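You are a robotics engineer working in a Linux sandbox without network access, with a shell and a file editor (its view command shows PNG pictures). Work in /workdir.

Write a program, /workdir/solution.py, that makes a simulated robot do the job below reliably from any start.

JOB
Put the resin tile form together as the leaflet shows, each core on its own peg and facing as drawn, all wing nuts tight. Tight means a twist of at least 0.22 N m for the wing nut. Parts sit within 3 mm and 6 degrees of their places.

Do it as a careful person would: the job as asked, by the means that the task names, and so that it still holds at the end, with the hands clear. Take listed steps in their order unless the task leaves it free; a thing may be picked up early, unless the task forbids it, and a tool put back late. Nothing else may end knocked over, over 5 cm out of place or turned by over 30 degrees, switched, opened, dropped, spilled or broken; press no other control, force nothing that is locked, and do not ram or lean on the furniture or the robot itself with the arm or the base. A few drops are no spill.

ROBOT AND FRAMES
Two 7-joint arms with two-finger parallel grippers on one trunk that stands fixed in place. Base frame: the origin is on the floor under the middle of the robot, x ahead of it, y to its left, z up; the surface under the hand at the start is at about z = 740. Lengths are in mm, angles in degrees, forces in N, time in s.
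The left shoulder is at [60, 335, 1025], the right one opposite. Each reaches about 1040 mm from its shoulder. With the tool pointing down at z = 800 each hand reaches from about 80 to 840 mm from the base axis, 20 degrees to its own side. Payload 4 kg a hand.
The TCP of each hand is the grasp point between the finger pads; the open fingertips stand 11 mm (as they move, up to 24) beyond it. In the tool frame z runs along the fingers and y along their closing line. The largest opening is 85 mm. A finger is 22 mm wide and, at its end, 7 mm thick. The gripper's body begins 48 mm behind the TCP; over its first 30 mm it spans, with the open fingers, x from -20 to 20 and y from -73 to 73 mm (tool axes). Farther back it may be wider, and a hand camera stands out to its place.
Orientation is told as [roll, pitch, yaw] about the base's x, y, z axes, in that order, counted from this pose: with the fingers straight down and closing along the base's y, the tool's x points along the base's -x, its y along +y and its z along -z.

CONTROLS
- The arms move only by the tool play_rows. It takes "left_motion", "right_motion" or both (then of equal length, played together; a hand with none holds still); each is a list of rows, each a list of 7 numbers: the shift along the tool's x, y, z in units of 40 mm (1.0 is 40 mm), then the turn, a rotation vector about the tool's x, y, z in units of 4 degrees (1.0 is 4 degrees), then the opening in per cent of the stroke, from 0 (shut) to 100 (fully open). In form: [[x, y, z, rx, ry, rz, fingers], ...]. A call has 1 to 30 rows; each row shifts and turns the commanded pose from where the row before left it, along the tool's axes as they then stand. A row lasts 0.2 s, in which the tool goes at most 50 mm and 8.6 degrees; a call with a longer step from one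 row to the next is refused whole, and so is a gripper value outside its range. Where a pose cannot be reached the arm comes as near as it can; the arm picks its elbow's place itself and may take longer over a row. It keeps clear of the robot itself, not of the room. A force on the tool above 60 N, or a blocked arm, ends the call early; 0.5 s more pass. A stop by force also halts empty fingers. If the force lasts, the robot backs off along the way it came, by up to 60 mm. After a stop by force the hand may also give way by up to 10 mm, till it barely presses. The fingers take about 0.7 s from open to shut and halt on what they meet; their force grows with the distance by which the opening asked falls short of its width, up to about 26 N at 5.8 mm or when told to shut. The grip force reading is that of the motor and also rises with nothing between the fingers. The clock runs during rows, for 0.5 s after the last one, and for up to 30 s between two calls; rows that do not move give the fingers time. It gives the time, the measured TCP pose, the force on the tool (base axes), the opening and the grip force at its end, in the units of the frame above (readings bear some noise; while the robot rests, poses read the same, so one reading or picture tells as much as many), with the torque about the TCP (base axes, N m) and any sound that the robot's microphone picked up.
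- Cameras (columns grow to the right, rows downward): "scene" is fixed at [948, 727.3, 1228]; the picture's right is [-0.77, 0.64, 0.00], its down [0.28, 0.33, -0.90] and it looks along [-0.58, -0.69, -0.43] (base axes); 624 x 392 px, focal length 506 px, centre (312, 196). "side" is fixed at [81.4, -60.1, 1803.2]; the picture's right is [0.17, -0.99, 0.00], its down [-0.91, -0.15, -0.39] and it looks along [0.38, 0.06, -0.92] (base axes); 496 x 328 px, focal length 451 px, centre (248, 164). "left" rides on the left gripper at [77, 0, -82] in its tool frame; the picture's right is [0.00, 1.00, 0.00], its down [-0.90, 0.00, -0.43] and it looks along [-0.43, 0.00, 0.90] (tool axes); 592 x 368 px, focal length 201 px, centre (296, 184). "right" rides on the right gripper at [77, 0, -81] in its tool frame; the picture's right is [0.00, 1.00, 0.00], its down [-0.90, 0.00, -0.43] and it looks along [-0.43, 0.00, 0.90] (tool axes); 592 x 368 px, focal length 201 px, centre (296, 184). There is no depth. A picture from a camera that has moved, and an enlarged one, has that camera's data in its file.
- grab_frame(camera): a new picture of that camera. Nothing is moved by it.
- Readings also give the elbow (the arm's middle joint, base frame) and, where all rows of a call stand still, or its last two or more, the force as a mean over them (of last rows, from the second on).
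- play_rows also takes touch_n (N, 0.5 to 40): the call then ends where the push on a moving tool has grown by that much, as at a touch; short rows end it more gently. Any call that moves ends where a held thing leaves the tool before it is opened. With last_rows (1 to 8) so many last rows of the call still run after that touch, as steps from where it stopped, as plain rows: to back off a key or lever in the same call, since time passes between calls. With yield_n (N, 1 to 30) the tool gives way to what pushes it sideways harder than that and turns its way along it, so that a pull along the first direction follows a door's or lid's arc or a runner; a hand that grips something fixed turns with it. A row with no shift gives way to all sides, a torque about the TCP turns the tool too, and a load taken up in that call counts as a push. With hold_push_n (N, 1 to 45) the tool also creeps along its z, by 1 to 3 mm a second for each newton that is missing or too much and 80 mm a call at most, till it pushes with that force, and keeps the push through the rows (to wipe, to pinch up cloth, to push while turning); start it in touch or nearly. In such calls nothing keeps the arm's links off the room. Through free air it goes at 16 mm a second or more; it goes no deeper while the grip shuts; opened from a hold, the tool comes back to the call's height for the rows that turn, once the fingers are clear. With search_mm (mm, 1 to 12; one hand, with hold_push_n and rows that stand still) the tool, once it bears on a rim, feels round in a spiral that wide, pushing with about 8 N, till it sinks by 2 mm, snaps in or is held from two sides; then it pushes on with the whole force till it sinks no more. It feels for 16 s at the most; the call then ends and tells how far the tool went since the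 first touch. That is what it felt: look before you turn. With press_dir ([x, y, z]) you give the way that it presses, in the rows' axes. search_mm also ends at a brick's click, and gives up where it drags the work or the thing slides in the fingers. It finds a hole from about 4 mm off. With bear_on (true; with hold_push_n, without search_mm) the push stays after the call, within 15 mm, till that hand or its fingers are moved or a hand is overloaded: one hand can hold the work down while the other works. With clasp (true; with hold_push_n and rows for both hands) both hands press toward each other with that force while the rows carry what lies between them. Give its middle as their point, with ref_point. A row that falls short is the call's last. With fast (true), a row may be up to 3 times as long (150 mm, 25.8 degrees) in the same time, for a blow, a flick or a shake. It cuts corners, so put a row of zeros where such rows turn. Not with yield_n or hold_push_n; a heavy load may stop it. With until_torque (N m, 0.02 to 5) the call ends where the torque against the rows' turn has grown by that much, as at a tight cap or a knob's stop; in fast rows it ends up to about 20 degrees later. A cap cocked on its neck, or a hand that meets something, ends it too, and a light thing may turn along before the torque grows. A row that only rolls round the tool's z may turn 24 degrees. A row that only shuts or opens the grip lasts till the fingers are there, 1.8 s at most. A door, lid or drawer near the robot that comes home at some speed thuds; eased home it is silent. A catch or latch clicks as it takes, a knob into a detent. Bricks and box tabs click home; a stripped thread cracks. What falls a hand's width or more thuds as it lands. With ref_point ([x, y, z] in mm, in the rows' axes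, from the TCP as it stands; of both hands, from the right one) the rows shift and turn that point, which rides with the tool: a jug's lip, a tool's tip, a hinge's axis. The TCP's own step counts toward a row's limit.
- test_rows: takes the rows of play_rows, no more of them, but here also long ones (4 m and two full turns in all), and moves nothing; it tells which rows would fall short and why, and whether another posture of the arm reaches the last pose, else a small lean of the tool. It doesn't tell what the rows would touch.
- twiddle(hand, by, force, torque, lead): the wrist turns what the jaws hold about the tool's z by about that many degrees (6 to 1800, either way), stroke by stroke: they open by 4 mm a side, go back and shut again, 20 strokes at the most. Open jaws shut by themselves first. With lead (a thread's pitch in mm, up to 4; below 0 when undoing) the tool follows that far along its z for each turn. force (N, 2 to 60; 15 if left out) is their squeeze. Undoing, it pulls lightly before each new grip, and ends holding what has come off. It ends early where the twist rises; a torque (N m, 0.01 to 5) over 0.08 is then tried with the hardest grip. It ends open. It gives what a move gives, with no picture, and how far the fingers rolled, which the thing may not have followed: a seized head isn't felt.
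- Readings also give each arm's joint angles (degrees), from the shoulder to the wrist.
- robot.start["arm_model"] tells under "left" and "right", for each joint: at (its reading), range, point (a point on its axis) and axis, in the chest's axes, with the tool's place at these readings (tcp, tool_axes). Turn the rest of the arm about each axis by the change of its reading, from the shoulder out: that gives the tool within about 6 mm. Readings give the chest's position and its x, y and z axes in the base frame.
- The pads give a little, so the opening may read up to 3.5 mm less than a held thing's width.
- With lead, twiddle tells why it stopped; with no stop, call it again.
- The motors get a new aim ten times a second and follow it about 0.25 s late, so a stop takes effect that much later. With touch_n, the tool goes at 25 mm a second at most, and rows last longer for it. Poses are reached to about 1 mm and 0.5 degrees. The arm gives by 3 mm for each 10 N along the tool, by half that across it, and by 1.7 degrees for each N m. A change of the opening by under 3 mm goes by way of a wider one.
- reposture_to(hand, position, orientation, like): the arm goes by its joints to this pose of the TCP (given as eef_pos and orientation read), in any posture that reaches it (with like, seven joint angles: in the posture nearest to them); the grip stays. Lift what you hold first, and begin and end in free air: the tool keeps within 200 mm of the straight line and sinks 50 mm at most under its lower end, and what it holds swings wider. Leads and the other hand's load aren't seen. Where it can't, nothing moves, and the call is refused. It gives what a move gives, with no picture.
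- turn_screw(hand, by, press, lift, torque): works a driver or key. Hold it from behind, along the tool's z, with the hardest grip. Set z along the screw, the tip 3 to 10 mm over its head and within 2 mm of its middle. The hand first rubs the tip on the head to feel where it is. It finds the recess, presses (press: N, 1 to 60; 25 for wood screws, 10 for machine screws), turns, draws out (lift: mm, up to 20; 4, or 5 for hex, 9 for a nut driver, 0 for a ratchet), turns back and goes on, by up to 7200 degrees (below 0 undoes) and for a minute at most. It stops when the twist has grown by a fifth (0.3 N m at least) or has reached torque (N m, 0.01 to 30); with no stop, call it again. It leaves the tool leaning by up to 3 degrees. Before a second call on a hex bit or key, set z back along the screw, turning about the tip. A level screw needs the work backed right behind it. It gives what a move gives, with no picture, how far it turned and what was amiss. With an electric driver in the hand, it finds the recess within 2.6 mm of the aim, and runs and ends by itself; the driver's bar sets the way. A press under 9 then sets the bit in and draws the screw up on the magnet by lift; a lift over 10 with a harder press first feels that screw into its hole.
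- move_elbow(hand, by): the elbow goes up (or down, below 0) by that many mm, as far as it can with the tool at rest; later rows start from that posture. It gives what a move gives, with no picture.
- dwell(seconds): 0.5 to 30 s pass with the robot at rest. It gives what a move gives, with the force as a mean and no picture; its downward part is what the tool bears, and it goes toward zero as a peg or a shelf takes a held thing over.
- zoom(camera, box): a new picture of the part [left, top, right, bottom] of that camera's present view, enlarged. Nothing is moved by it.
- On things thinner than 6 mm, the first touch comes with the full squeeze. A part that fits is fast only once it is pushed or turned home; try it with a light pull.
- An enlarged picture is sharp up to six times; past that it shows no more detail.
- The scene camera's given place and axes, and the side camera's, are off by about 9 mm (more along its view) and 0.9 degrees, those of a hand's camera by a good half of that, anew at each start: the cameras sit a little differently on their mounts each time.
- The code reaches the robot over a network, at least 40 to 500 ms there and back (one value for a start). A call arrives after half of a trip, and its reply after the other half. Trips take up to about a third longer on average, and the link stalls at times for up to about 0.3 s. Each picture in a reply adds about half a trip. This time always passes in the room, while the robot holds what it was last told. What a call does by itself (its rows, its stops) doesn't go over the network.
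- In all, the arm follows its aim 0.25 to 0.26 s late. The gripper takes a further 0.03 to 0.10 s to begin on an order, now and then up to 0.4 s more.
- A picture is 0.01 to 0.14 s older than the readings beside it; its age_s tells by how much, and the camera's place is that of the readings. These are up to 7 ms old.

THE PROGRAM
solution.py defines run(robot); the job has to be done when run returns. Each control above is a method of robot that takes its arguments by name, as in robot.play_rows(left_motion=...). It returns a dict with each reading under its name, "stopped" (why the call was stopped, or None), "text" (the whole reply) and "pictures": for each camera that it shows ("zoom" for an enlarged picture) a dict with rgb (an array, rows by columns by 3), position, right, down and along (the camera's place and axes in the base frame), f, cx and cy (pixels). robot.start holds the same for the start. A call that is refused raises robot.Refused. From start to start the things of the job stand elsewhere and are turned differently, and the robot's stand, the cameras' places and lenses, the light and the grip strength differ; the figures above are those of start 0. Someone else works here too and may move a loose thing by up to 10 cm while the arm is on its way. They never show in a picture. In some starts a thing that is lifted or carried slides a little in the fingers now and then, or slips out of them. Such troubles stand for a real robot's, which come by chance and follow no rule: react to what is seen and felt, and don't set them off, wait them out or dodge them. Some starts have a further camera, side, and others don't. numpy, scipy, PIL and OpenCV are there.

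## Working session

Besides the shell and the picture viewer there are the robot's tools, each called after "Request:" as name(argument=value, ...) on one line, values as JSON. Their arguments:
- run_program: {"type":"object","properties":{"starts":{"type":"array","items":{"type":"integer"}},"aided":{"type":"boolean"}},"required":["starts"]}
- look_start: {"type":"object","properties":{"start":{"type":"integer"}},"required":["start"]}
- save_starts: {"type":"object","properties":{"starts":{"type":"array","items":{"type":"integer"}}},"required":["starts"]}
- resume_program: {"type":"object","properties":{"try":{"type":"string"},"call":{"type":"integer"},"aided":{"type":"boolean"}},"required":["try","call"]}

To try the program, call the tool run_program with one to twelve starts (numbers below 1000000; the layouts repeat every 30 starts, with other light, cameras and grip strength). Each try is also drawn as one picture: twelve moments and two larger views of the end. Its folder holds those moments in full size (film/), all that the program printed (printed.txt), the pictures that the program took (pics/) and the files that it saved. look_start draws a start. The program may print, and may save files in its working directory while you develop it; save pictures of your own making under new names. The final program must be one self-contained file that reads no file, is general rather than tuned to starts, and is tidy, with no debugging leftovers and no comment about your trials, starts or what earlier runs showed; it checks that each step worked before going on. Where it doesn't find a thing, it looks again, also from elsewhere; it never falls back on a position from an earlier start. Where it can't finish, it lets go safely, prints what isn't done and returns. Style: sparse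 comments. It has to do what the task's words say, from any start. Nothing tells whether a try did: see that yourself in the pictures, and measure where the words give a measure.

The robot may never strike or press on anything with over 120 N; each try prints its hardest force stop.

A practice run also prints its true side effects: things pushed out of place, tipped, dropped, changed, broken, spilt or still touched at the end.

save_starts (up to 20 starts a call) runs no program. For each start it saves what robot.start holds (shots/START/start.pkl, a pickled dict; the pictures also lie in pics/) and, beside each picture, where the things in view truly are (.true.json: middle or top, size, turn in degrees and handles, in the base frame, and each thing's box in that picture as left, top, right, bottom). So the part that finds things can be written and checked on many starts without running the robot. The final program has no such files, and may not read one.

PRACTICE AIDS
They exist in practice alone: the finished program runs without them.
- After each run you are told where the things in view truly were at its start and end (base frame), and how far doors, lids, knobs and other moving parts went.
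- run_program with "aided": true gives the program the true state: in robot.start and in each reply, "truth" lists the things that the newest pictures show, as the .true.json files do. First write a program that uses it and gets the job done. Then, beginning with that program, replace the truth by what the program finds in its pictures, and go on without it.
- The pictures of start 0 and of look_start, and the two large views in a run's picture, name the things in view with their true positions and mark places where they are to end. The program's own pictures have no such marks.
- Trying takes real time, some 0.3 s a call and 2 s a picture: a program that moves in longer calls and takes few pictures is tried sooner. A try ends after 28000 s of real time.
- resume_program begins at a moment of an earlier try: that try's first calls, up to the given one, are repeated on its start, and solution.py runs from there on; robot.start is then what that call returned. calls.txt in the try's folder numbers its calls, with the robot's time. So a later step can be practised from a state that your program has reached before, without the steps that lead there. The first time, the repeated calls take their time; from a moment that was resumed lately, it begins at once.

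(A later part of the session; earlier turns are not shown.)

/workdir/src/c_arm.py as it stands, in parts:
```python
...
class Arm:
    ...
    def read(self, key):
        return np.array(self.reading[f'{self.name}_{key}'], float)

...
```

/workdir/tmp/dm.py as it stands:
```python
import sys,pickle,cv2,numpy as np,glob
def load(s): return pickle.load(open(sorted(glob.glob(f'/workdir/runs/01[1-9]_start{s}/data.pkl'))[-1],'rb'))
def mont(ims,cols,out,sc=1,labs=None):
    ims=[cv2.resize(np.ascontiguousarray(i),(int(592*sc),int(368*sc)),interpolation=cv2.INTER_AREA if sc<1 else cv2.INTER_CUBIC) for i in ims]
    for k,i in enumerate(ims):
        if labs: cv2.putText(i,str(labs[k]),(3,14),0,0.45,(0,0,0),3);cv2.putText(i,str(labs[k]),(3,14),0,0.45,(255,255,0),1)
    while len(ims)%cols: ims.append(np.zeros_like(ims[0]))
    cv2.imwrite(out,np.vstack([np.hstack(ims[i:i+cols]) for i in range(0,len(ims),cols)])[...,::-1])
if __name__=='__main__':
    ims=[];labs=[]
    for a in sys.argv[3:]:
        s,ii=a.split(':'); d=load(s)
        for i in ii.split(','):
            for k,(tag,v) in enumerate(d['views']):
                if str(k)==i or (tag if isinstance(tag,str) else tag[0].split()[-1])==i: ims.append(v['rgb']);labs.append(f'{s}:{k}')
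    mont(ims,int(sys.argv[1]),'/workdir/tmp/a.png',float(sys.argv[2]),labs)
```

```bash
cd /workdir; cat src/e_planner.py; cat tmp/dev.py
```

```text
# ---------------------------------------------------------------- planning

GAP = 2.5
Plan = collections.namedtuple('Plan', 'cost arm grasp width target choice', defaults=(None,) * 5)
NO_PLAN = Plan(np.inf)


class Obstacles:
    def __init__(self, solids):
        self.frames, self.halves = (np.array(column) for column in zip(*solids))

    @classmethod
    def of(cls, things):
        return cls([(thing.T @ solid.box, solid.half) for thing in things for solid in thing.shape.solids])

    def clearance(self, frames, boxes, cap):
        """For each frame, the least gap between the obstacles and boxes that ride in it."""
        boxes, gaps = np.broadcast_to(boxes, (len(frames), *boxes.shape[-3:])), np.full(len(frames), float(cap))
        for first in range(0, len(frames), 400):
            local = inverse(frames[first:first + 400])[:, None] @ self.frames
            middle, half = boxes[first:first + 400].mean(2), np.ptp(boxes[first:first + 400], axis=2) / 2
            spread = np.einsum('hmij,mj->hmi', np.abs(local[..., :3, :3]), self.halves)
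            offset = local[:, :, None, :3, 3] - middle[:, None]
            rough = (np.abs(offset) - spread[:, :, None] - half[:, None]).max(-1)
            h, m, b = np.nonzero(rough < cap)
            R = local[h, m, :3, :3]
            own = R.transpose(0, 2, 1)
            axes = np.concatenate([own] + [unit(np.cross(axis, own)) for axis in (X, Y, Z)], 1)
            gap = (np.abs(axes @ offset[h, m, b, :, None]) - np.abs(axes) @ half[h, b, :, None]
                   - np.abs(axes @ R) @ self.halves[m, :, None])[..., 0]
            np.minimum.at(gaps, first + h, np.maximum(rough[h, m, b], gap.max(1)))
        return gaps

    def gripper_clearance(self, tools, widths, gap=GAP, cap=3):
        kinds, kind = np.unique(np.broadcast_to(widths, len(tools)), return_inverse=True)
        boxes = np.array([gripper_boxes(width, gap) for width in kinds]).reshape(-1, 9, 2, 3)
        return self.clearance(tools, boxes[kind], cap)

    def room(self, shape, poses):
        """How much free space there is around a shape that lies at these poses."""
        level = pose(poses[:, :3, 3], turn(swing(poses[:, :3, :3] @ poses[0, 2, :3], Z)) @ poses[:, :3, :3])
        sideways = 1 - np.abs(poses[0, 2, :3]).round()
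        room = np.zeros(len(poses))
        for margin in (1, 6, 12, 20, 30, 45, 65):
            box = shape.bounds + np.outer([-1, 1], (margin + 3) * sideways - 3)
            room[self.clearance(level, box[None], 1) > 0] = margin
        return room


@functools.lru_cache
def grasps(shape):
    """Tool poses in the shape's frame, the widths held, and a cost for how insecure each is."""
    found = []
    for pinch in shape.pinches:
        steps = [np.linspace(-h, h, 2 * int(np.ceil(h / 2)) + 1) for h in pinch.half]
        patch = np.array(list(itertools.product(*steps)))
        first = X if abs(pinch.axis @ Z) > 0.9 else Z
        for pitch, side in itertools.product(range(0, 360, 10), (1, -1)):
            z, y = turn(pinch.axis * pitch) @ first, side * pinch.axis
            R = np.column_stack([np.cross(y, z), y, z])
            for aside, depth in itertools.product((0, 4, -4, 8, -8), (3.5, 5, 6.5, 8, 10, 12, 16, 21)):
                q = (patch @ R)[:, ::2] - [aside, 0]
                q = q[np.abs(q[:, 0]) < 10.5]
                if not len(q):
                    continue
                tip = q[:, 1].min() + depth
                q = q[q[:, 1] < tip]
                bite = np.minimum(tip - q[:, 1], 11 - np.abs(q[:, 0])).max()
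                cost = pinch.penalty + 6 / bite + 4 / np.sqrt(1 + q.var(0).sum()) + abs(aside) / 10
                for offset in pinch.offsets:
                    p = pinch.middle + offset * X + R @ [aside, 0, tip - fingertip(pinch.width)]
                    found.append((pose(p, R), pinch.width, cost + abs(offset) * shape.radius / 5000))
    poses, widths, costs = (np.array(column) for column in zip(*found))
    body = np.array([gripper_boxes(width)[4:] for width in widths])
    clear = Obstacles.of([Thing(shape, np.eye(4))]).clearance(poses, body, 4) >= 4
    return poses[clear], widths[clear], costs[clear]


def rests_of(shape):
    """Every rotation at which the shape lies still, one for each upward direction, and how far from right it is."""
    rests = (shape.rests[:, None] @ shape.symmetries).reshape(-1, 3, 3)
    rests = rests[np.unique(rests[:, 2].round(2) + 0.0, axis=0, return_index=True)[1]]
    return rests, angle(rests[:, None, 2], shape.symmetries[:, 2]).min(1)


def nearest_rest(shape, T):
    """The pose turned into the nearest rest, and how far from right that rest is."""
    rests, wrong = rests_of(shape)
    k = angle(rests[:, 2], T[2, :3]).argmin()
    return pose(T[:3, 3], turn(swing(T[:3, :3] @ rests[k, 2], Z)) @ T[:3, :3]), wrong[k]


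def tilt_cost(tools, limit=62):
    tilt = angle(tools[..., :3, 2], -Z)
    return np.where(tilt > limit, np.inf, (tilt / 30) ** 2)


class Planner:
    """Chooses how to take one thing and where to bring it."""

    def __init__(self, thing, others, board, arms, shunned):
        self.thing, self.shape, self.board, self.arms, self.shunned = thing, thing.shape, board, arms, shunned
        self.obstacles = Obstacles.of(others)

    def snugness(self, tools, widths):
        gap = self.obstacles.gripper_clearance(tools, widths)
        cost = np.where(gap < 0.6, np.inf, 0.5 * (3 - gap))
        for tool in self.shunned:
            distance, turned = apart(tools, tool)
            cost += 3 * ((distance < 15) & (turned < 25))
        return cost

    def picks(self, arm):
        """The grasps that can take the thing where it lies, the best first."""
        poses, widths, costs = grasps(self.shape)
        twins = pose(R=self.shape.symmetries[::1 + len(self.shape.symmetries) // 20])
        poses = (twins[:, None] @ poses).reshape(-1, 4, 4)
        widths, costs = np.tile(widths, len(twins)), np.tile(costs, len(twins))
        tools = self.thing.T @ poses
        costs = costs + tilt_cost(tools) + arm.strain(tools)
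        open_ = np.flatnonzero(np.isfinite(costs))
        costs[open_] += self.snugness(tools[open_], widths[open_])
        order = np.argsort(costs)[:np.isfinite(costs).sum()]
        return poses[order], widths[order], costs[order]

    def best(self, arm, picks, targets, bound=np.inf):
        """The cheapest pair of a grasp and a target; targets gives poses and their costs for some grasps."""
        plan = Plan(bound)
        for first in range(0, len(picks[0]), 60):
            poses, widths, costs = (column[first:first + 60] for column in picks)
            if costs[0] >= plan.cost:
                break
            places, extra = targets(poses)
            costs = costs[:, None] + extra
            i, k = np.nonzero(costs < plan.cost)
            tools = places[i, k] @ poses[i]
            costs = costs[i, k] + arm.strain(tools)
            order = np.argsort(costs)[:min(800, (costs < plan.cost).sum())]
            if len(order):
                costs = costs[order] + self.snugness(tools[order], widths[i[order]])
                i, k = i[order[costs.argmin()]], k[order[costs.argmin()]]
                if costs.min() < plan.cost:
                    plan = Plan(costs.min(), arm, poses[i], widths[i], places[i, k], k)
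        return plan if plan.arm else NO_PLAN

    def goal_targets(self, goals):
        limit = 4 if self.shape is NUT else 36

        def targets(poses):
            places = np.broadcast_to(goals, (len(poses), *goals.shape))
            return places, 2 * tilt_cost(places @ poses[:, None], limit)
        return targets

    def spots(self):
        """Free places on the mat that both hands reach: poses without their height, and costs."""
        grid = np.array(list(itertools.product(range(-140, 120, 20), range(-260, 261, 20), [MAT])), float)
        points = apply(self.board, grid)
        hovering = pose(points[:, None] + 30 * Z, tool_turn(ORIGIN, np.arange(0, 360, 45)))
        reach = sum(np.minimum(arm.strain(hovering).min(1), 3) for arm in self.arms)
        found = []
        for yaw in range(0, 360, 30):
            R = self.board[:3, :3] @ turn(yaw * Z)
            poses = pose(points - self.shape.bounds[0, 2] * Z, R)
            footprint = grid[:, None] + self.shape.corners @ turn(yaw * Z).T
            on_mat = ((footprint[..., :2] > BOARD.bounds[0, :2] + 20) & (footprint[..., :2] < BOARD.bounds[1, :2] - 20))
            room = self.obstacles.room(self.shape, poses) * on_mat.all((1, 2))
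            costs = np.where(room < 12, np.inf, reach + 40 / np.maximum(room, 1) + np.abs(grid[:, 1]) / 300)
            for _ in range(3):
                k = costs.argmin()
                found.append((pose(points[k], R), costs[k]))
                costs[np.linalg.norm(points - points[k], axis=1) < 90] = np.inf
        return (np.array(column) for column in zip(*found))

    def rest_targets(self):
        """Targets on the mat; those that leave the thing nearer to the right way up cost less."""
        spots, spot_costs = self.spots = tuple(self.spots)
        rests, wrong = rests_of(self.shape)
        ways = np.array(list(itertools.product((0, 0.5, 1), (0.5, 4))))
        leans, drops = ways[:, 0] * self.shape.topples, ways[:, 1]

        def targets(poses):
            axes = np.einsum('rij,nj->nri', rests, poses[:, :3, 2])
            tilts = angle(axes, -Z)
            ranks = wrong + tilts / 3 + 1000 * (tilts > 60 + self.shape.topples)
            r = ranks.argmin(1)
            back = unit(np.cross(axes[np.arange(len(r)), r], -Z))
            R = turn(back[:, None] * leans[:, None]) @ rests[r, None]
            places = pose((drops - (R[..., 2, :] @ self.shape.corners.T).min(-1))[..., None] * Z, R)
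            costs = wrong[r, None] / 6 + tilt_cost(places @ poses[:, None]) + 1.5 * ways[:, 0] ** 2 + drops / 3
            return ((spots[:, None] @ places[:, None]).reshape(len(r), -1, 4, 4),
                    (spot_costs[:, None] + costs[:, None]).reshape(len(r), -1))
        return targets

    def plan(self, goals):
        """Straight to a goal if that goes well, else to a better place on the mat."""
        picks = {arm: self.picks(arm) for arm in self.arms}
        direct = min((self.best(arm, picks[arm], self.goal_targets(goals)) for arm in self.arms), key=lambda p: p.cost)
        detour = 4 + 3 * self.thing.moves
        if direct.cost < 4 + detour:
            return direct
        relay = min((self.best(arm, picks[arm], self.rest_targets(), direct.cost - detour) for arm in self.arms),
                    key=lambda p: p.cost)
        return relay._replace(choice=None) if relay.arm else direct

import sys,pickle,glob,time,types
sys.path.insert(0,'/workdir/tmp')
from dm import load,mont
import os
src=''.join(open(f'/workdir/src/{n}.py').read() for n in os.environ.get('MODS','a_head b_shapes c_arm d_vision').split())
open('/workdir/tmp/_all.py','w').write(src)
exec(compile(src,'/workdir/tmp/_all.py','exec'))
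def setup(s):
    d=load(s); robot=types.SimpleNamespace(start=d['start'])
    arms={n:Arm(robot,n) for n in ('left','right')}
    V=[]
    for tag,p in d['views']:
        v=View(p,arms[p['hand']]); v.tag=tag; V.append(v)
    return d,arms,V
def draw(view,things,others=(),sc=1,im=None,col=(255,0,255)):
    if im is None: im=cv2.resize(view.rgb,None,fx=sc,fy=sc,interpolation=cv2.INTER_CUBIC)
    for t in things:
        for v,e in in_sight(t.shape,t.T,[view],[o for o in others if o is not t]):
            m=view.match(e,t.T[None]); uv=view.project(apply(t.T,e[:,0]))
            for p,w,c in zip(uv,m.weight[0],m.credit(0.5)[0]):
                if w>0: cv2.circle(im,tuple(int(x) for x in np.rint((p+.5)*sc-.5)),0 if sc<2 else 1,(0,255,255) if c>0.5 else col,-1)
    return im
def drawedges(view):
    im=(view.rgb*0.6).astype(np.uint8); pl,_,st,_=view.edges
    im[view.pixel(pl)]=np.outer(st,[0,255,0])+np.outer(1-st,[255,0,0])
    return im
np.set_printoptions(precision=2,suppress=True,linewidth=200)
def near(c,r): return lambda p,m=0: np.linalg.norm((p-c)[...,:2],axis=-1)<r+m
def calibrated(s):
    d,arms,V=setup(s); T,me=pickle.load(open('/workdir/tmp/cal.pkl','rb'))[s]
    for n in arms: arms[n].mount_error=me[n]
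    B=pose([[t for t in d['truth'] if t['name']=='floor liner'][0]['centre'][0]+20,np.round(T[1,3]/50)*50,770])
    return d,arms,V,T,B
BY={'floor liner':LINER,'grooved wall':WALL,'clamp bar':BAR,'divider':DIVIDER,'wing nut':NUT,'red triangle core':CORES[0],'green round core':CORES[1],'yellow diamond core':CORES[2],'blue cross core':CORES[3]}
def tilt(T): return round(angle(T[:3,2],Z))
ALL=(0,1,2,4,8,10,11,12,14,15,17,19,29)
```

```bash
cd /workdir; cat tmp/collect_main.py; echo ------; cat tmp/t2.py; echo ------; cat tmp/t5.py; echo -----; cat tmp/t6.py; echo ----; cat tmp/dm.py; cat tmp/truths.py
```

```text
import pickle,time
class View:
    def __init__(s,p,arm): s.d=dict(p,hand=arm.name,w=arm.width,mount=arm.mount)
def look(arm,points,direction,dist,lean_set=None,yaws=None):
    c=(points.min(0)+points.max(0))/2; now=arm.tool; out=unit((c-arm.shoulder)*[1,1,0]); opts=[]
    tw0=arm.side*arm.read('joint angles')[6]
    for k,lean in enumerate(lean_set or [Z*0,-20*np.cross(Z,out),-35*np.cross(Z,out),15*np.cross(Z,out)]):
      for yaw in (yaws if yaws is not None else range(0,360,15)):
        R=tool_turn(lean,yaw)
        for far in (1,1.2,1.5):
            T=pose(c-unit(direction)*dist*far-R@arm.mount[:3,3],R)
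            if T[2,3]>=870 and arm.frames(T,points):
                cost=arm.strain(T)+np.linalg.norm(lean)/20+(far-1)*8+abs(arm.posture(T)[2]-tw0)/60
                if np.isfinite(cost): opts.append((cost,T))
                break
    for cost,T in sorted(opts,key=lambda o:o[0])[:4]:
        if arm.can_follow([T]):
            s=arm.go(T,step=80,fast=True,settle=2)
            if s: print('STOP',s)
            return arm.picture(points)
        print('cannot',arm.name,T[:3,3].round(),lean_and_yaw(T[:3,:3]),np.round(arm.posture(T)))
    print('no view',arm.name,c.round(),len(opts))
def run(robot):
    t0=time.time()
    L,Rh=Arm(robot,'left'),Arm(robot,'right'); data=dict(truth=robot.start['truth'],start={k:v for k,v in robot.start.items()},views=[])
    tr=robot.start['truth']; P=np.array([t for t in tr if t['name']=='floor liner'][0]['centre'])+[20,-315,4]
    def add(tag,v):
        if v: data['views'].append((tag,v.d))
    def park(a): a.go(pose([380,a.side*480,1030],tool_turn(Z*0,a.side*90)),step=80,fast=True)
    park(Rh)
    for a in (L,Rh):
        s=a.side; out=unit((P-a.shoulder)*[1,1,0]); side=np.cross(Z,out)
        add('over',look(a,P*[0,0,1]+box_corners([400,-250,0],[750,250,0]),[.2,0,-1],380))
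        pts=P+box_corners([-75,-150,0],[75,150,0])
        for lean,yaw,d in ((-10*side,0,out*.4),(-25*side+20*out,90,out*.4+side*.3),(-5*side-20*out,170,out*.1-side*.3),(-30*side,200,out*.3)):
            add('cal',look(a,pts,d-Z,260,[lean,lean-15*side],[s*(yaw+k) for k in (-30,-15,0,15,30)]))
        for y in ((0,225,450) if s>0 else (-110,-330,-480)):
            add('survey',look(a,P+box_corners([-215,y-125,-15],[215,y+125,-15]),[0.1,0,-1],370))
        if s>0: add('leaflet',look(a,P+box_corners([190,-260,-30],[400,260,130]),[.75,0,-1],480))
        for t in tr:
            c=np.array(t['centre'])
            if t['name']=='divider' and c[1]-P[1]>-300 or t['name']=='divider' and c[1]-P[1]<-340: continue
            if (c[1]-P[1]>(-40 if t['name'][:5] in('groov','clamp') else 40))!=(s>0): continue
            h=np.array(t['size'])/2+12
            if t['tilt'] and max(h)<40: h[:]=max(h)
            pts=apply(pose(c,turn(Z*t['yaw'])),box_corners(-h,h))
            ax=np.cross(Z,unit((c-a.shoulder)*[1,1,0]))
            if max(h)>60: ax=heading(t['yaw']+(90 if h[0]>h[1] else 0))
            for k in (1,-1): add((t['name'],tuple(c)),look(a,pts,k*.4*ax-Z,200 if max(h)<100 else 270))
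        park(a)
    pickle.dump(data,open('data.pkl','wb')); print(len(data['views']),time.time()-t0)
------
exec(open('/workdir/tmp/dev.py').read())
np.set_printoptions(precision=2,suppress=True,linewidth=200)
def near(c,r): return lambda p,m=0: np.linalg.norm((p-c)[...,:2],axis=-1)<r+m
out={}
for s in (0,1,2,4,8,10,11,12,14,15,17,19,29):
    d,arms,V=setup(s); t0=time.time()
    P=np.array([t for t in d['truth'] if t['name']=='floor liner'][0]['centre'])+[20,-315,4]
    f=search(PLATE,[V[0]],near(np.array([560,0,0]),300),[755],effort=2)
    T=f[0].T; sight=[];sc=[]
    for v in V:
        if v.tag in('cal','over'):
            g=search(PLATE,[v],near(T[:3,3],25),[755],count=3)[0]; sight.append((v,g.T)); sc.append(g.score)
    T=calibrate(sight,list(arms.values()))
    res=[fit(PLATE,T,[v]).T[:3,3]-T[:3,3] for v,_ in sight]
    print(s,np.array([x.score for x in f[:3]]),np.array(sc).min().round(2),T[:3,3]-P,turn_vector(T[:3,:3])[2].round(2),np.std(res,0),[a.mount_error[:3,3].round(1) for a in arms.values()],round(time.time()-t0,1))
    out[s]=(T,{n:a.mount_error for n,a in arms.items()})
    if s==10: mont([draw(v,[Thing(PLATE,T)],sc=2) for v,_ in sight[1:3]],1,'/workdir/tmp/a.png',2)
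pickle.dump(out,open('/workdir/tmp/cal.pkl','wb'))
------
exec(open('/workdir/tmp/dev.py').read())
for s in [int(a) for a in sys.argv[1:]] or ALL:
    d,arms,V,T,B=calibrated(s); t0=time.time()
    S=[v for v in V if v.tag=='survey']; others=[Thing(BOARD,B),Thing(PLATE,T)]
    def allowed(p,m=0):
        q=apply(inverse(B),p); return (abs(q[...,0])<215+m)&(abs(q[...,1])<600)&(q[...,2]>-32)&(q[...,2]<30)
    line=''
    for sh,n in ((LINER,1),(WALL,2),(DIVIDER,5),(BAR,2),*[(c,1) for c in CORES],(NUT,4)):
        f=search(sh,S,allowed,[740,755,762] if sh is LINER else [740,755],others,count=3*n+3)
        tr=[np.array(t['centre']) for t in d['truth'] if BY[t['name']] is sh]; keep=[]
        for x in f:
            if all(np.linalg.norm(x.centre-k.centre)>12 for k in keep): keep.append(x)
        line+=' | '+sh.name[:3]
        for x in keep[:n+1]:
            e=min(np.linalg.norm(x.centre-c) for c in tr); line+=f' {x.score*100:.0f}'+(f'({e:.0f})' if e<12 else '*')
    print(s,line,round(time.time()-t0),flush=True)
-----
exec(open('/workdir/tmp/dev.py').read())
names=sys.argv[1].split(','); ims=[];labs=[];res={}
for s in [int(a) for a in sys.argv[2:]] or ALL:
    d,arms,V,T,B=calibrated(s); others=[Thing(BOARD,B),Thing(PLATE,T)]; line=''
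    for t in d['truth']:
        sh=BY[t['name']]; c=np.array(t['centre']); W=[v for v in V if v.tag==(t['name'],tuple(c))]
        if not W or not any(n in sh.name for n in names+['']*(names==['all'])): continue
        t0=time.time(); f=search(sh,W,near(c+[6,-5,0],25),[740,755,762] if sh is LINER else [740,755],others,count=5)
        if not f: line+=' | none'; continue
        x=f[0]; alt=[y for y in f if np.linalg.norm(y.centre-x.centre)>2 or min(np.linalg.norm(turn_vector((y.T[:3,:3]@R).T@x.T[:3,:3])) for R in sh.symmetries)>10 and 'green' not in sh.name]
        line+=f" | {sh.name[:3]} {x.score*100:.0f}/{alt[0].score*100 if alt else 0:.0f} e{np.linalg.norm(x.centre-c):.1f} t{tilt(x.T)}/{t['tilt']}"+('' if len(W)>1 else ' 1v')
        res[s,tuple(c)]=(sh.name,x.T)
        for v in W:
            uv=v.project(x.corners); m=(uv.min(0)+uv.max(0))/2; h=max(np.ptp(uv,axis=0)/[1.6,1])/2*1.15*np.array([1.6,1])
            im=draw(v,[x],others,sc=3); ims.append(cv2.getRectSubPix(im,tuple((h*6).astype(int)),tuple(m*3))); labs.append(f'{s} {x.score:.2f}')
    print(s,line,round(time.time()-t0,1),flush=True)
    for v in V: v.__dict__.pop('edges',None)
mont(ims[:20],4,'/workdir/tmp/a.png',.8,labs)
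pickle.dump(res,open('/workdir/tmp/res.pkl','wb'))
----
import sys,pickle,cv2,numpy as np,glob
def load(s): return pickle.load(open(sorted(glob.glob(f'/workdir/runs/01[1-9]_start{s}/data.pkl'))[-1],'rb'))
def mont(ims,cols,out,sc=1,labs=None):
    ims=[cv2.resize(np.ascontiguousarray(i),(int(592*sc),int(368*sc)),interpolation=cv2.INTER_AREA if sc<1 else cv2.INTER_CUBIC) for i in ims]
    for k,i in enumerate(ims):
        if labs: cv2.putText(i,str(labs[k]),(3,14),0,0.45,(0,0,0),3);cv2.putText(i,str(labs[k]),(3,14),0,0.45,(255,255,0),1)
    while len(ims)%cols: ims.append(np.zeros_like(ims[0]))
    cv2.imwrite(out,np.vstack([np.hstack(ims[i:i+cols]) for i in range(0,len(ims),cols)])[...,::-1])
if __name__=='__main__':
    ims=[];labs=[]
    for a in sys.argv[3:]:
        s,ii=a.split(':'); d=load(s)
        for i in ii.split(','):
            for k,(tag,v) in enumerate(d['views']):
                if str(k)==i or (tag if isinstance(tag,str) else tag[0].split()[-1])==i: ims.append(v['rgb']);labs.append(f'{s}:{k}')
    mont(ims,int(sys.argv[1]),'/workdir/tmp/a.png',float(sys.argv[2]),labs)
import json,glob
def truth(s):
    T={}
    for f in sorted(glob.glob(f'/workdir/shots/{s}/pics/*.true.json')):
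        for t in json.load(open(f))['things']:
            T[(t['name'],tuple(t['centre']))]=t
    return [T[k] for k in sorted(T)]
if __name__=='__main__':
  import sys
  for s in range(int(sys.argv[1]),int(sys.argv[2])):
    print('--',s)
    o={}
    for t in truth(s):
        c=t['centre']
        o.setdefault(t['name'],[]).append('(%d,%d,%d y%d%s)'%(*c,t['yaw'],' T%d'%t['tilt'] if t['tilt'] else '')+''.join(f' {k}={v}' for k,v in t.items() if k not in('name','centre','size','yaw','tilt','foot_top_z','box')))
    print(' | '.join(k.replace(' core','')+' '+' '.join(v if k!='divider' else [v[0],v[-1],str(len(v))]) for k,v in o.items()))
```

View /workdir/start0/pics/000_scene.png

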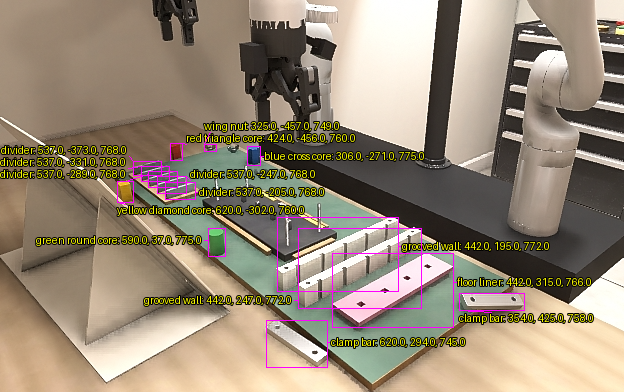

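View /workdir/start0/pics/000_side.png

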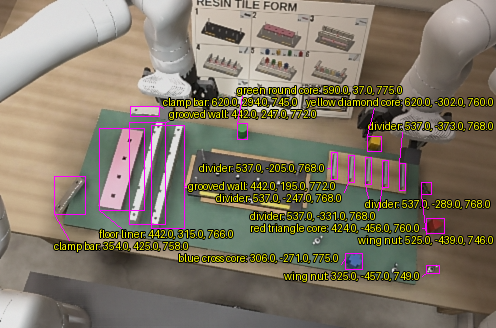

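```bash
cd /workdir; python tmp/dm.py 2 1.4 0:leaflet,over 17:leaflet,over; python tmp/truths.py 0 30 | sed 's/grooved //g; s/floor //g; s/clamp //g; s/ triangle//; s/ round//; s/ diamond//; s/ cross//; s/wing //' | cut -c1-520 | paste - - | head -30; ls pics runs | head -60
```

```text
-- 0	blue (306,-271,775 y-19) | bar (354,425,758 y61 T25) (620,294,745 y6) | divider (537,-373,768 y-90) (537,-205,768 y-90) 5 | liner (442,315,766 y0) | green (590,37,775 y-147) | wall (442,195,772 y0) (442,247,772 y0) | red (424,-456,760 y162) | nut (325,-457,749 y-52) (525,-439,746 y-152 T121) | yellow (620,-302,760 y128)
-- 1	blue (436,-259,775 y-147) | bar (464,133,760 y-109) (695,242,760 y99) | divider (687,-323,768 y-90) (687,-155,768 y-90) 5 | liner (592,365,766 y0) | green (493,-144,775 y-156) | wall (644,527,757 y170) (705,298,772 y-7) | red (449,-96,775 y-122) | nut (495,-415,749 y-95) (618,-239,764 y-155) | yellow (418,-394,760 y-61)
-- 2	blue (350,-369,775 y144) | bar (486,473,759 y-159 T17) (610,525,745 y49) | divider (587,-323,768 y-90) (587,-155,768 y-90) 5 | liner (492,365,766 y0) | green (356,-119,775 y179) | wall (379,73,772 y-81) (492,245,772 y0) | red (627,-27,775 y39) | nut (315,-228,746 y105 T121) (458,-439,749 y98) | yellow (424,-245,775 y-166)
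-- 3	blue (421,-231,775 y97) | bar (488,405,760 y-105) (632,459,745 y107) | divider (637,-373,768 y-90) (637,-205,768 y-90) 5 | liner (542,315,766 y0) | green (650,-468,760 y176) | wall (542,195,772 y0) (542,247,772 y0) | red (715,-37,760 y-108) | nut (372,-331,749 y66) (728,-291,749 y50) | yellow (572,-350,775 y77)
-- 4	blue (355,-479,760 y-174) | bar (478,455,754 y-14 T10) (668,335,745 y5) | divider (587,-373,768 y-90) (587,-205,768 y-90) 5 | liner (492,315,766 y0) | green (681,-460,753 y-179 T90) | wall (492,195,772 y0) (492,247,772 y0) | red (600,-131,775 y165) | nut (471,-271,764 y155) (602,-53,764 y126) | yellow (315,-385,760 y58)
-- 5	blue (800,-136,775 y-21) | bar (517,48,760 y-24) (681,379,756 y111 T26) | divider (737,-423,768 y-90) (737,-255,768 y-90) 5 | liner (642,265,766 y0) | green (506,-38,775 y75) | wall (642,145,772 y0) (642,197,772 y0) | red (768,-213,775 y57) | nut (572,-254,764 y-73) (813,-411,752 y27 T38) | yellow (499,-509,760 y-82)
-- 6	blue (516,-433,775 y-66) | bar (586,426,745 y-115) (664,246,757 y-138 T17) | divider (587,-423,768 y-90) (587,-255,768 y-90) 5 | liner (492,265,766 y0) | green (360,-259,775 y145) | wall (383,-82,772 y100) (492,145,772 y0) | red (685,-436,760 y68) | nut (355,-530,749 y131) (372,-329,764 y-166) | yellow (568,-521,760 y28)
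-- 7	blue (440,-239,775 y-32) | bar (342,313,760 y-178) (676,318,753 y-20 T21) | divider (587,-373,768 y-90) (587,-205,768 y-90) 5 | liner (492,315,766 y0) | green (668,25,760 y-160) | wall (540,182,772 y-5) (556,453,757 y167) | red (417,-454,760 y-119) | nut (516,-258,764 y-3) (635,-154,764 y-170) | yellow (354,-433,760 y39)
-- 8	blue (376,-400,760 y120) | bar (437,514,745 y75) (535,455,760 y-23) | divider (637,-323,768 y-90) (637,-155,768 y-90) 5 | liner (542,365,766 y0) | green (407,50,775 y-170) | wall (542,245,772 y0) (542,297,772 y0) | red (658,-15,775 y-157) | nut (411,-201,764 y149) (719,-358,746 y-112 T121) | yellow (671,-401,760 y-159)
-- 9	blue (408,-78,775 y79) | bar (455,572,745 y55) (651,526,759 y171 T16) | divider (637,-273,768 y-90) (637,-105,768 y-90) 5 | liner (542,415,766 y0) | green (383,121,775 y70) | wall (542,347,772 y0) (670,109,772 y-97) | red (527,-114,775 y-35) | nut (592,-312,764 y-65) (722,-266,749 y151) | yellow (471,-342,760 y123)
-- 10	blue (694,-250,754 y179 T90) | bar (511,489,756 y-146 T13) (678,360,755 y-70 T11) | divider (587,-323,768 y-90) (587,-155,768 y-90) 5 | liner (492,365,766 y0) | green (519,-400,760 y144) | wall (338,-7,772 y-77) (664,123,757 y-92) | red (449,-352,775 y9) | nut (339,-278,764 y-163) (677,-91,746 y80 T121) | yellow (356,-233,775 y33)
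-- 11	blue (790,-153,755 y110 T90) | bar (506,416,745 y135) (639,396,755 y179 T11) | divider (687,-423,768 y-90) (687,-255,768 y-90) 5 | liner (592,265,766 y0) | green (561,-342,775 y81) | wall (499,-16,772 y-87) (777,95,748 y-92 T90) | red (491,-194,775 y45) | nut (647,-515,749 y-128) (764,-303,749 y53) | yellow (726,-501,751 y178 T90)
-- 12	blue (502,-483,760 y-103) | bar (445,462,745 y-108) (679,405,760 y-59) | divider (637,-373,768 y-90) (637,-205,768 y-90) 5 | liner (542,315,766 y0) | green (721,-321,760 y112) | wall (540,247,772 y0) (736,186,756 y99 T59) | red (403,-275,775 y49) | nut (441,-50,764 y-21) (694,-139,764 y-4) | yellow (435,-490,760 y110)
-- 13	blue (424,10,775 y-5) | bar (439,374,759 y-23 T16) (612,354,760 y51) | divider (587,-423,768 y-90) (587,-255,768 y-90) 5 | liner (492,265,766 y0) | green (379,7,775 y-77) | wall (492,145,772 y0) (492,197,772 y0) | red (537,-505,760 y174) | nut (317,-153,751 y-9 T23) (475,-337,764 y109) | yellow (407,-156,775 y-52)
-- 14	blue (457,-412,760 y-142) | bar (452,421,760 y87) (783,400,745 y-3 T180) | divider (687,-323,768 y-90) (687,-155,768 y-90) 5 | liner (592,365,766 y0) | green (524,-54,775 y173) | wall (592,245,772 y0) (633,518,757 y8) | red (574,-362,775 y162) | nut (438,-72,764 y-165) (718,7,764 y98) | yellow (622,-412,751 y149 T90)
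-- 15	blue (465,-585,760 y-59) | bar (479,305,760 y155) (773,233,752 y14 T48) | divider (687,-473,768 y-90) (687,-305,768 y-90) 5 | liner (592,215,766 y0) | green (767,-161,760 y143) | wall (562,141,772 y0) (681,369,757 y18) | red (555,-558,752 y-46 T90) | nut (658,-280,764 y179) (775,-484,749 y79) | yellow (456,-398,775 y21)
-- 16	blue (654,-178,775 y9) | bar (476,388,754 y70 T20) (728,381,745 y25 T180) | divider (637,-423,768 y-90) (637,-255,768 y-90) 5 | liner (542,265,766 y0) | green (436,-294,775 y110) | wall (497,139,772 y173) (542,197,772 y0) | red (541,-417,775 y-90) | nut (470,-412,764 y-135) (666,-496,749 y-148) | yellow (437,-537,760 y-4)
-- 17	blue (688,-150,755 y100 T90) | bar (324,253,756 y-16 T31) (411,477,745 y-64) | divider (587,-373,768 y-90) (587,-205,768 y-90) 5 | liner (492,315,766 y0) | green (393,96,775 y-1) | wall (492,195,772 y0) (492,247,772 y0) | red (357,-343,775 y-80) | nut (316,49,749 y58) (333,-83,764 y9) | yellow (336,-250,775 y-15)
-- 18	blue (731,-321,760 y-112) | bar (429,421,745 y20) (568,373,759 y-29 T18) | divider (637,-423,768 y-90) (637,-255,768 y-90) 5 | liner (542,265,766 y0) | green (427,-322,775 y-146) | wall (511,142,772 y-177) (542,197,772 y0) | red (502,-517,760 y31) | nut (369,-432,749 y119) (371,-489,749 y95) | yellow (359,-316,760 y-45)
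-- 19	blue (349,-43,775 y-148) | bar (370,552,753 y59 T22) (612,533,756 y-119 T19) | divider (587,-273,768 y-90) (587,-105,768 y-90) 5 | liner (492,415,766 y0) | green (313,111,760 y-26) | wall (492,295,772 y0) (512,328,772 y179) | red (690,-310,752 y-179 T90) | nut (380,-370,749 y-16) (414,169,764 y-36) | yellow (369,-187,775 y42)
-- 20	blue (458,-55,775 y-64) | bar (466,397,755 y-2 T11) (688,354,760 y-124) | divider (637,-423,768 y-90) (637,-255,768 y-90) 5 | liner (542,265,766 y0) | green (424,-151,775 y76) | wall (542,197,772 y0) (575,138,772 y4) | red (673,-192,775 y68) | nut (508,-370,764 y78) (648,-483,749 y-141) | yellow (486,-226,775 y170)
-- 21	blue (624,-421,754 y-97 T90) | bar (471,531,745 y60) (599,306,760 y91) | divider (587,-323,768 y-90) (587,-155,768 y-90) 5 | liner (492,365,766 y0) | green (631,52,775 y21) | wall (371,20,772 y-111) (492,245,772 y0) | red (399,-250,775 y-27) | nut (357,-155,764 y154) (444,-171,764 y57) | yellow (333,-204,775 y-153)
-- 22	blue (491,-307,775 y110) | bar (508,410,753 y-43 T10) (651,389,753 y-109 T20) | divider (637,-423,768 y-90) (637,-255,768 y-90) 5 | liner (542,265,766 y0) | green (439,-81,775 y45) | wall (542,145,772 y0) (542,197,772 y0) | red (384,-427,775 y98) | nut (354,-58,746 y-95 T122) (487,-229,764 y-84) | yellow (443,-497,760 y20)
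-- 23	blue (524,-234,775 y-161) | bar (389,168,760 y-151) (624,330,760 y89) | divider (587,-273,768 y-90) (587,-105,768 y-90) 5 | liner (492,415,766 y0) | green (365,-62,775 y0) | wall (551,576,757 y167) (642,136,772 y-100) | red (311,-95,760 y-117) | nut (334,-199,764 y-155) (448,-97,764 y4) | yellow (682,-229,760 y-169)
-- 24	blue (565,-438,775 y96) | bar (497,-36,760 y145) (770,258,756 y-126 T14) | divider (687,-473,768 y-90) (687,-305,768 y-90) 5 | liner (592,215,766 y0) | green (590,-578,760 y-171) | wall (592,95,772 y0) (592,147,772 y0) | red (472,-210,775 y-149) | nut (441,-266,764 y103) (733,-273,764 y-31) | yellow (487,-356,775 y63)
-- 25	blue (672,-332,760 y-49) | bar (373,422,745 y145) (537,379,758 y4 T15) | divider (587,-423,768 y-90) (587,-255,768 y-90) 5 | liner (492,265,766 y0) | green (389,-28,775 y95) | wall (492,145,772 y0) (492,197,772 y0) | red (332,-193,775 y-172) | nut (392,-95,764 y95) (485,-251,764 y-17) | yellow (488,-384,775 y151)
-- 26	blue (682,-189,775 y-3) | bar (572,207,760 y-95) (576,160,760 y-100) | divider (637,-423,768 y-90) (637,-255,768 y-90) 5 | liner (542,265,766 y0) | green (455,-402,775 y16) | wall (396,87,772 y87) (608,400,757 y174) | red (394,-236,775 y137) | nut (411,-498,749 y47) (419,-286,764 y163) | yellow (714,-409,760 y130)
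-- 27	blue (565,-461,775 y96) | bar (499,397,745 y90) (660,218,757 y-22 T26) | divider (587,-423,768 y-90) (587,-255,768 y-90) 5 | liner (492,265,766 y0) | green (601,-28,775 y-79) | wall (351,-31,772 y-102) (492,145,772 y0) | red (698,-164,748 y79 T90) | nut (439,-392,764 y119) (625,-201,764 y-91) | yellow (479,-515,760 y-56)
-- 28	blue (423,-515,755 y-169 T90) | bar (428,425,745 y-143) (621,381,751 y89 T46) | divider (637,-423,768 y-90) (637,-255,768 y-90) 5 | liner (542,265,766 y0) | green (361,-340,760 y-100) | wall (542,145,772 y0) (542,197,772 y0) | red (731,-328,748 y96 T90) | nut (392,-168,764 y-77) (654,-457,764 y-168) | yellow (468,-171,775 y-114)
-- 29	blue (551,-370,760 y-55) | bar (522,488,760 y-90) (764,417,755 y-160 T24) | divider (687,-273,768 y-90) (687,-105,768 y-90) 5 | liner (592,415,766 y0) | green (712,-368,760 y-163) | wall (532,565,757 y166) (593,336,772 y14) | red (436,-67,775 y152) | nut (604,-224,764 y-44) (734,73,764 y-54) | yellow (575,-123,775 y7)
pics:

runs:
003_start0
004_start0
005_start0
006_start0
007_start0
008_start0
009_start0
010_start30
010_start60
011_start29
012_start0
012_start1
012_start10
012_start11
012_start12
012_start14
012_start15
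012_start17
012_start19
012_start2
012_start4
012_start8
```

View /workdir/tmp/a.png

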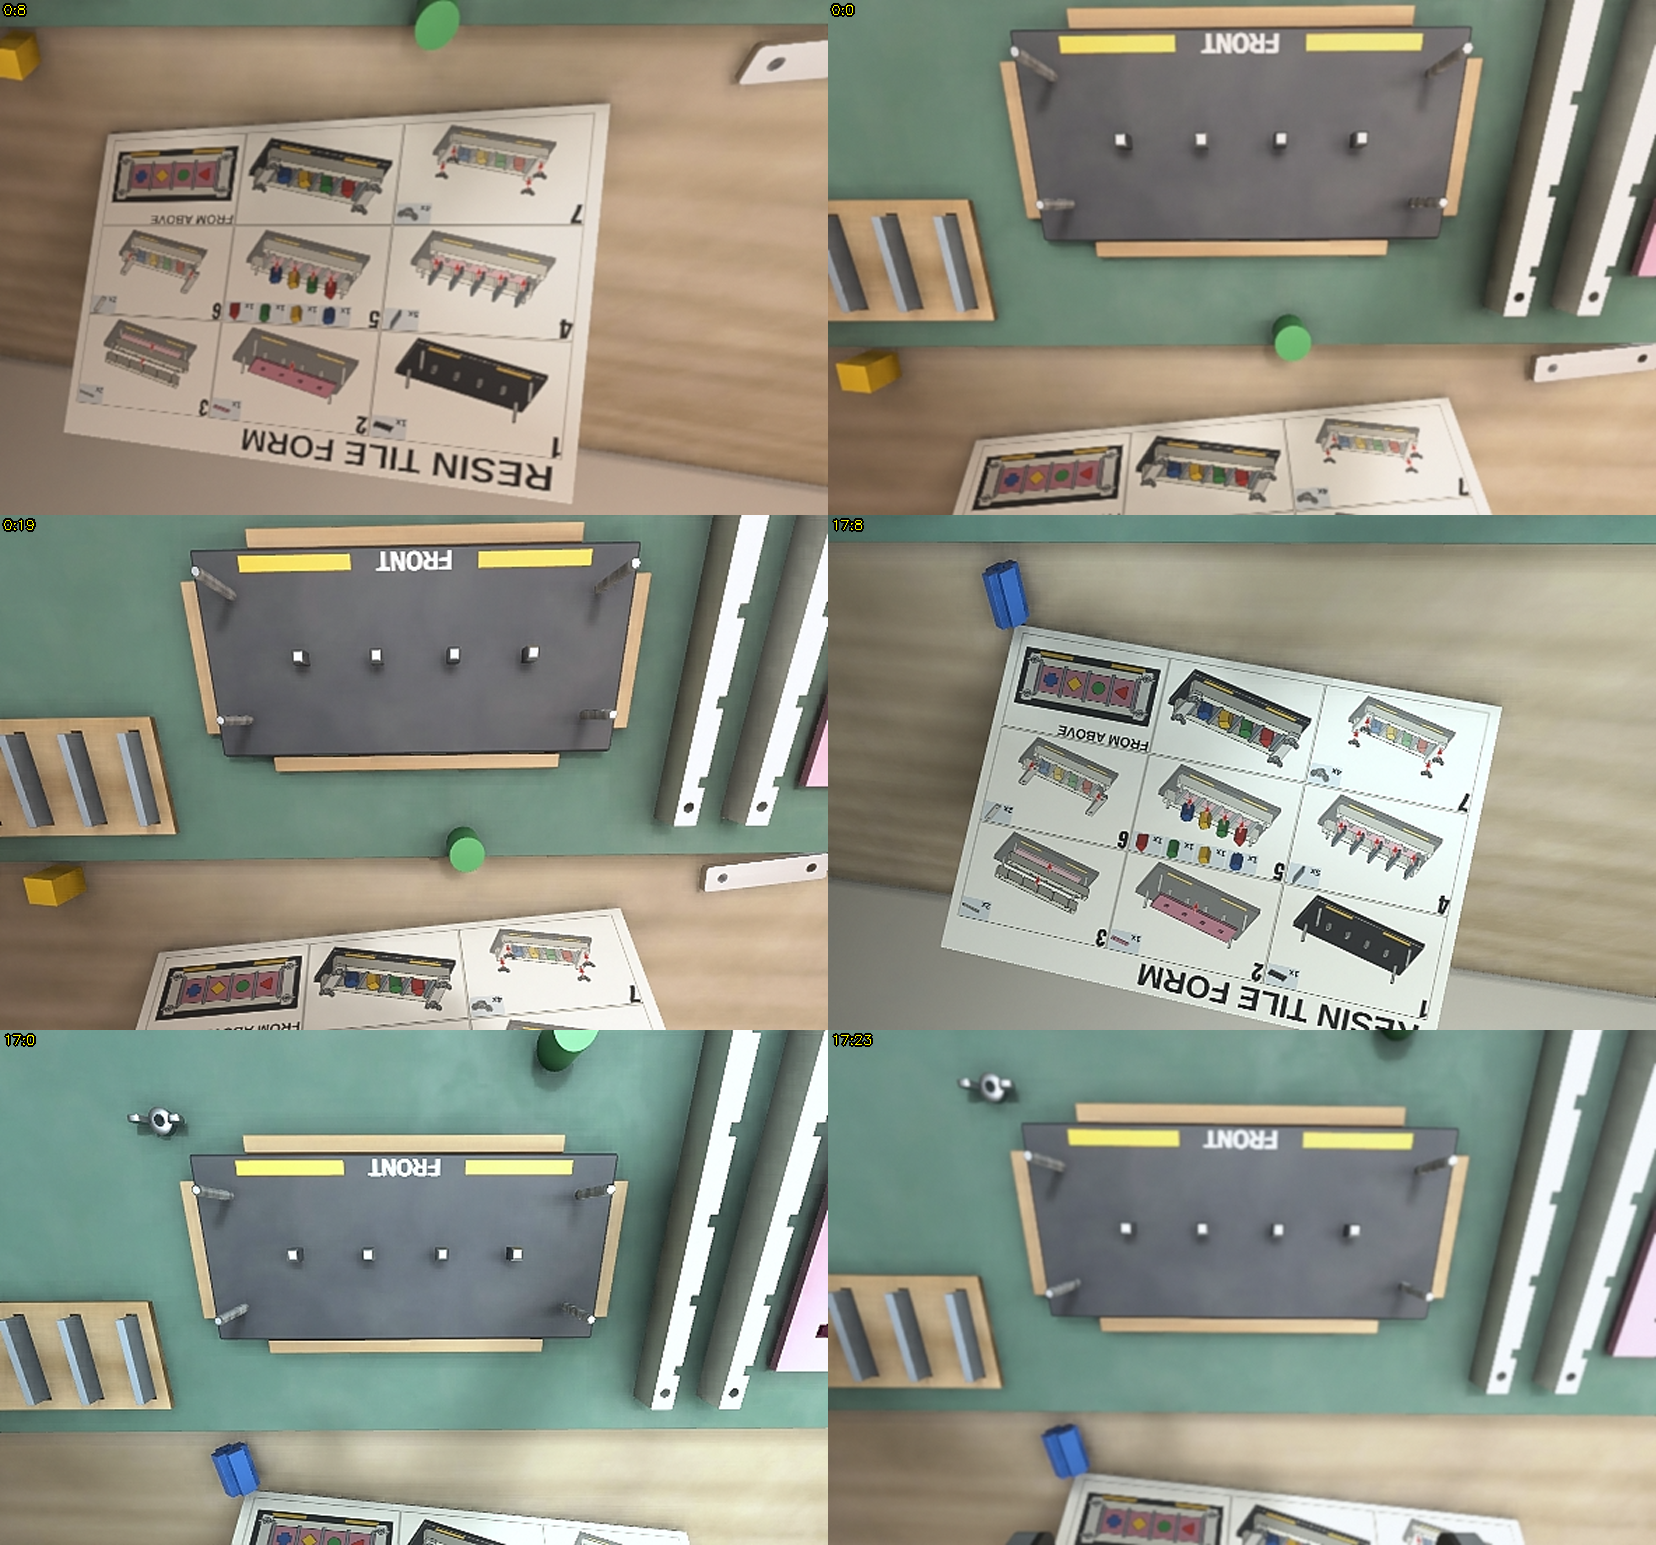

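```bash
cd /workdir; cat > tmp/t10.py <<'E'
exec(open('/workdir/tmp/dev.py').read())
for s in (0,17):
    d=load(s); print([(t['name'],t['centre'],t['tilt']) for t in d['truth'] if 'nut' in t['name']], len(d['truth']))
    print([ (t if isinstance(t,str) else t[0]) for t,_ in d['views']])
E
python tmp/t10.py; cat shots/0/pics/000_side.true.json | head -c 1500; ls runs/012_start0; python tmp/dm.py 2 1.4 0:survey 17:survey
```

```text
[('wing nut', [325.0, -457.0, 749.0], 0), ('wing nut', [525.0, -439.0, 746.0], 121)] 16
['over', 'cal', 'cal', 'cal', 'cal', 'survey', 'survey', 'survey', 'leaflet', 'floor liner', 'floor liner', 'grooved wall', 'grooved wall', 'clamp bar', 'clamp bar', 'grooved wall', 'grooved wall', 'clamp bar', 'clamp bar', 'over', 'cal', 'cal', 'cal', 'cal', 'survey', 'survey', 'survey', 'divider', 'divider', 'red triangle core', 'red triangle core', 'green round core', 'green round core', 'yellow diamond core', 'yellow diamond core', 'blue cross core', 'blue cross core', 'wing nut', 'wing nut', 'wing nut', 'wing nut']
[('wing nut', [333.0, -83.0, 764.0], 0), ('wing nut', [316.0, 49.0, 749.0], 0)] 16
['over', 'cal', 'cal', 'cal', 'cal', 'survey', 'survey', 'survey', 'leaflet', 'floor liner', 'floor liner', 'grooved wall', 'grooved wall', 'clamp bar', 'clamp bar', 'grooved wall', 'grooved wall', 'clamp bar', 'clamp bar', 'green round core', 'green round core', 'wing nut', 'wing nut', 'over', 'cal', 'cal', 'cal', 'cal', 'survey', 'survey', 'survey', 'divider', 'divider', 'red triangle core', 'red triangle core', 'yellow diamond core', 'yellow diamond core', 'blue cross core', 'blue cross core', 'wing nut', 'wing nut']
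{"time_s": 0.0, "things": [{"name": "floor liner", "centre": [442.0, 315.0, 766.0], "size": [212.0, 54.0, 8.0], "yaw": 0.0, "tilt": 0, "foot_top_z": [762.0, 770.0], "box": [99, 128, 144, 210]}, {"name": "grooved wall", "centre": [442.0, 195.0, 772.0], "size": [260.0, 16.0, 34.0], "yaw": 0.0, "tilt": 0, "foot_top_z": [755.0, 789.0], "box": [151, 125, 184, 228]}, {"name": "clamp bar", "centre": [354.0, 425.0, 758.0], "size": [22.0, 100.0, 10.0], "yaw": 61.0, "tilt": 25, "foot_top_z": [740.0, 777.0], "box": [54, 176, 85, 214]}, {"name": "grooved wall", "centre": [442.0, 247.0, 772.0], "size": [260.0, 16.0, 34.0], "yaw": 0.0, "tilt": 0, "foot_top_z": [755.0, 789.0], "box": [129, 122, 165, 224]}, {"name": "clamp bar", "centre": [620.0, 294.0, 745.0], "size": [22.0, 100.0, 10.0], "yaw": 6.0, "tilt": 0, "foot_top_z": [740.0, 750.0], "box": [130, 106, 159, 116]}, {"name": "divider", "centre": [537.0, -205.0, 768.0], "size": [6.0, 64.0, 26.0], "yaw": -90.0, "tilt": 0, "foot_top_z": [755.0, 781.0], "box": [331, 152, 337, 179]}, {"name": "divider", "centre": [537.0, -247.0, 768.0], "size": [6.0, 64.0, 26.0], "yaw": -90.0, "tilt": 0, "foot_top_z": [755.0, 781.0], "box": [348, 155, 354, 182]}, {"name": "divider", "centre": [537.0, -289.0, 768.0], "size": [6.0, 64.0, 26.0], "yaw": -90.0, "tilt": 0, "foot_top_z": [755.0, 781.0], "box": [365, 157, 371, 184]}, {"name": "divider", "centre": [537.0, -331.0, 768.0], "size": [6.0, 64.0, 26.0], "yaw": -90.0, "tilt": 0, "foot_top_z": [755.0, 781.0]calls.txt
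data.pkl
film.png
printed.txt
solution.py
```

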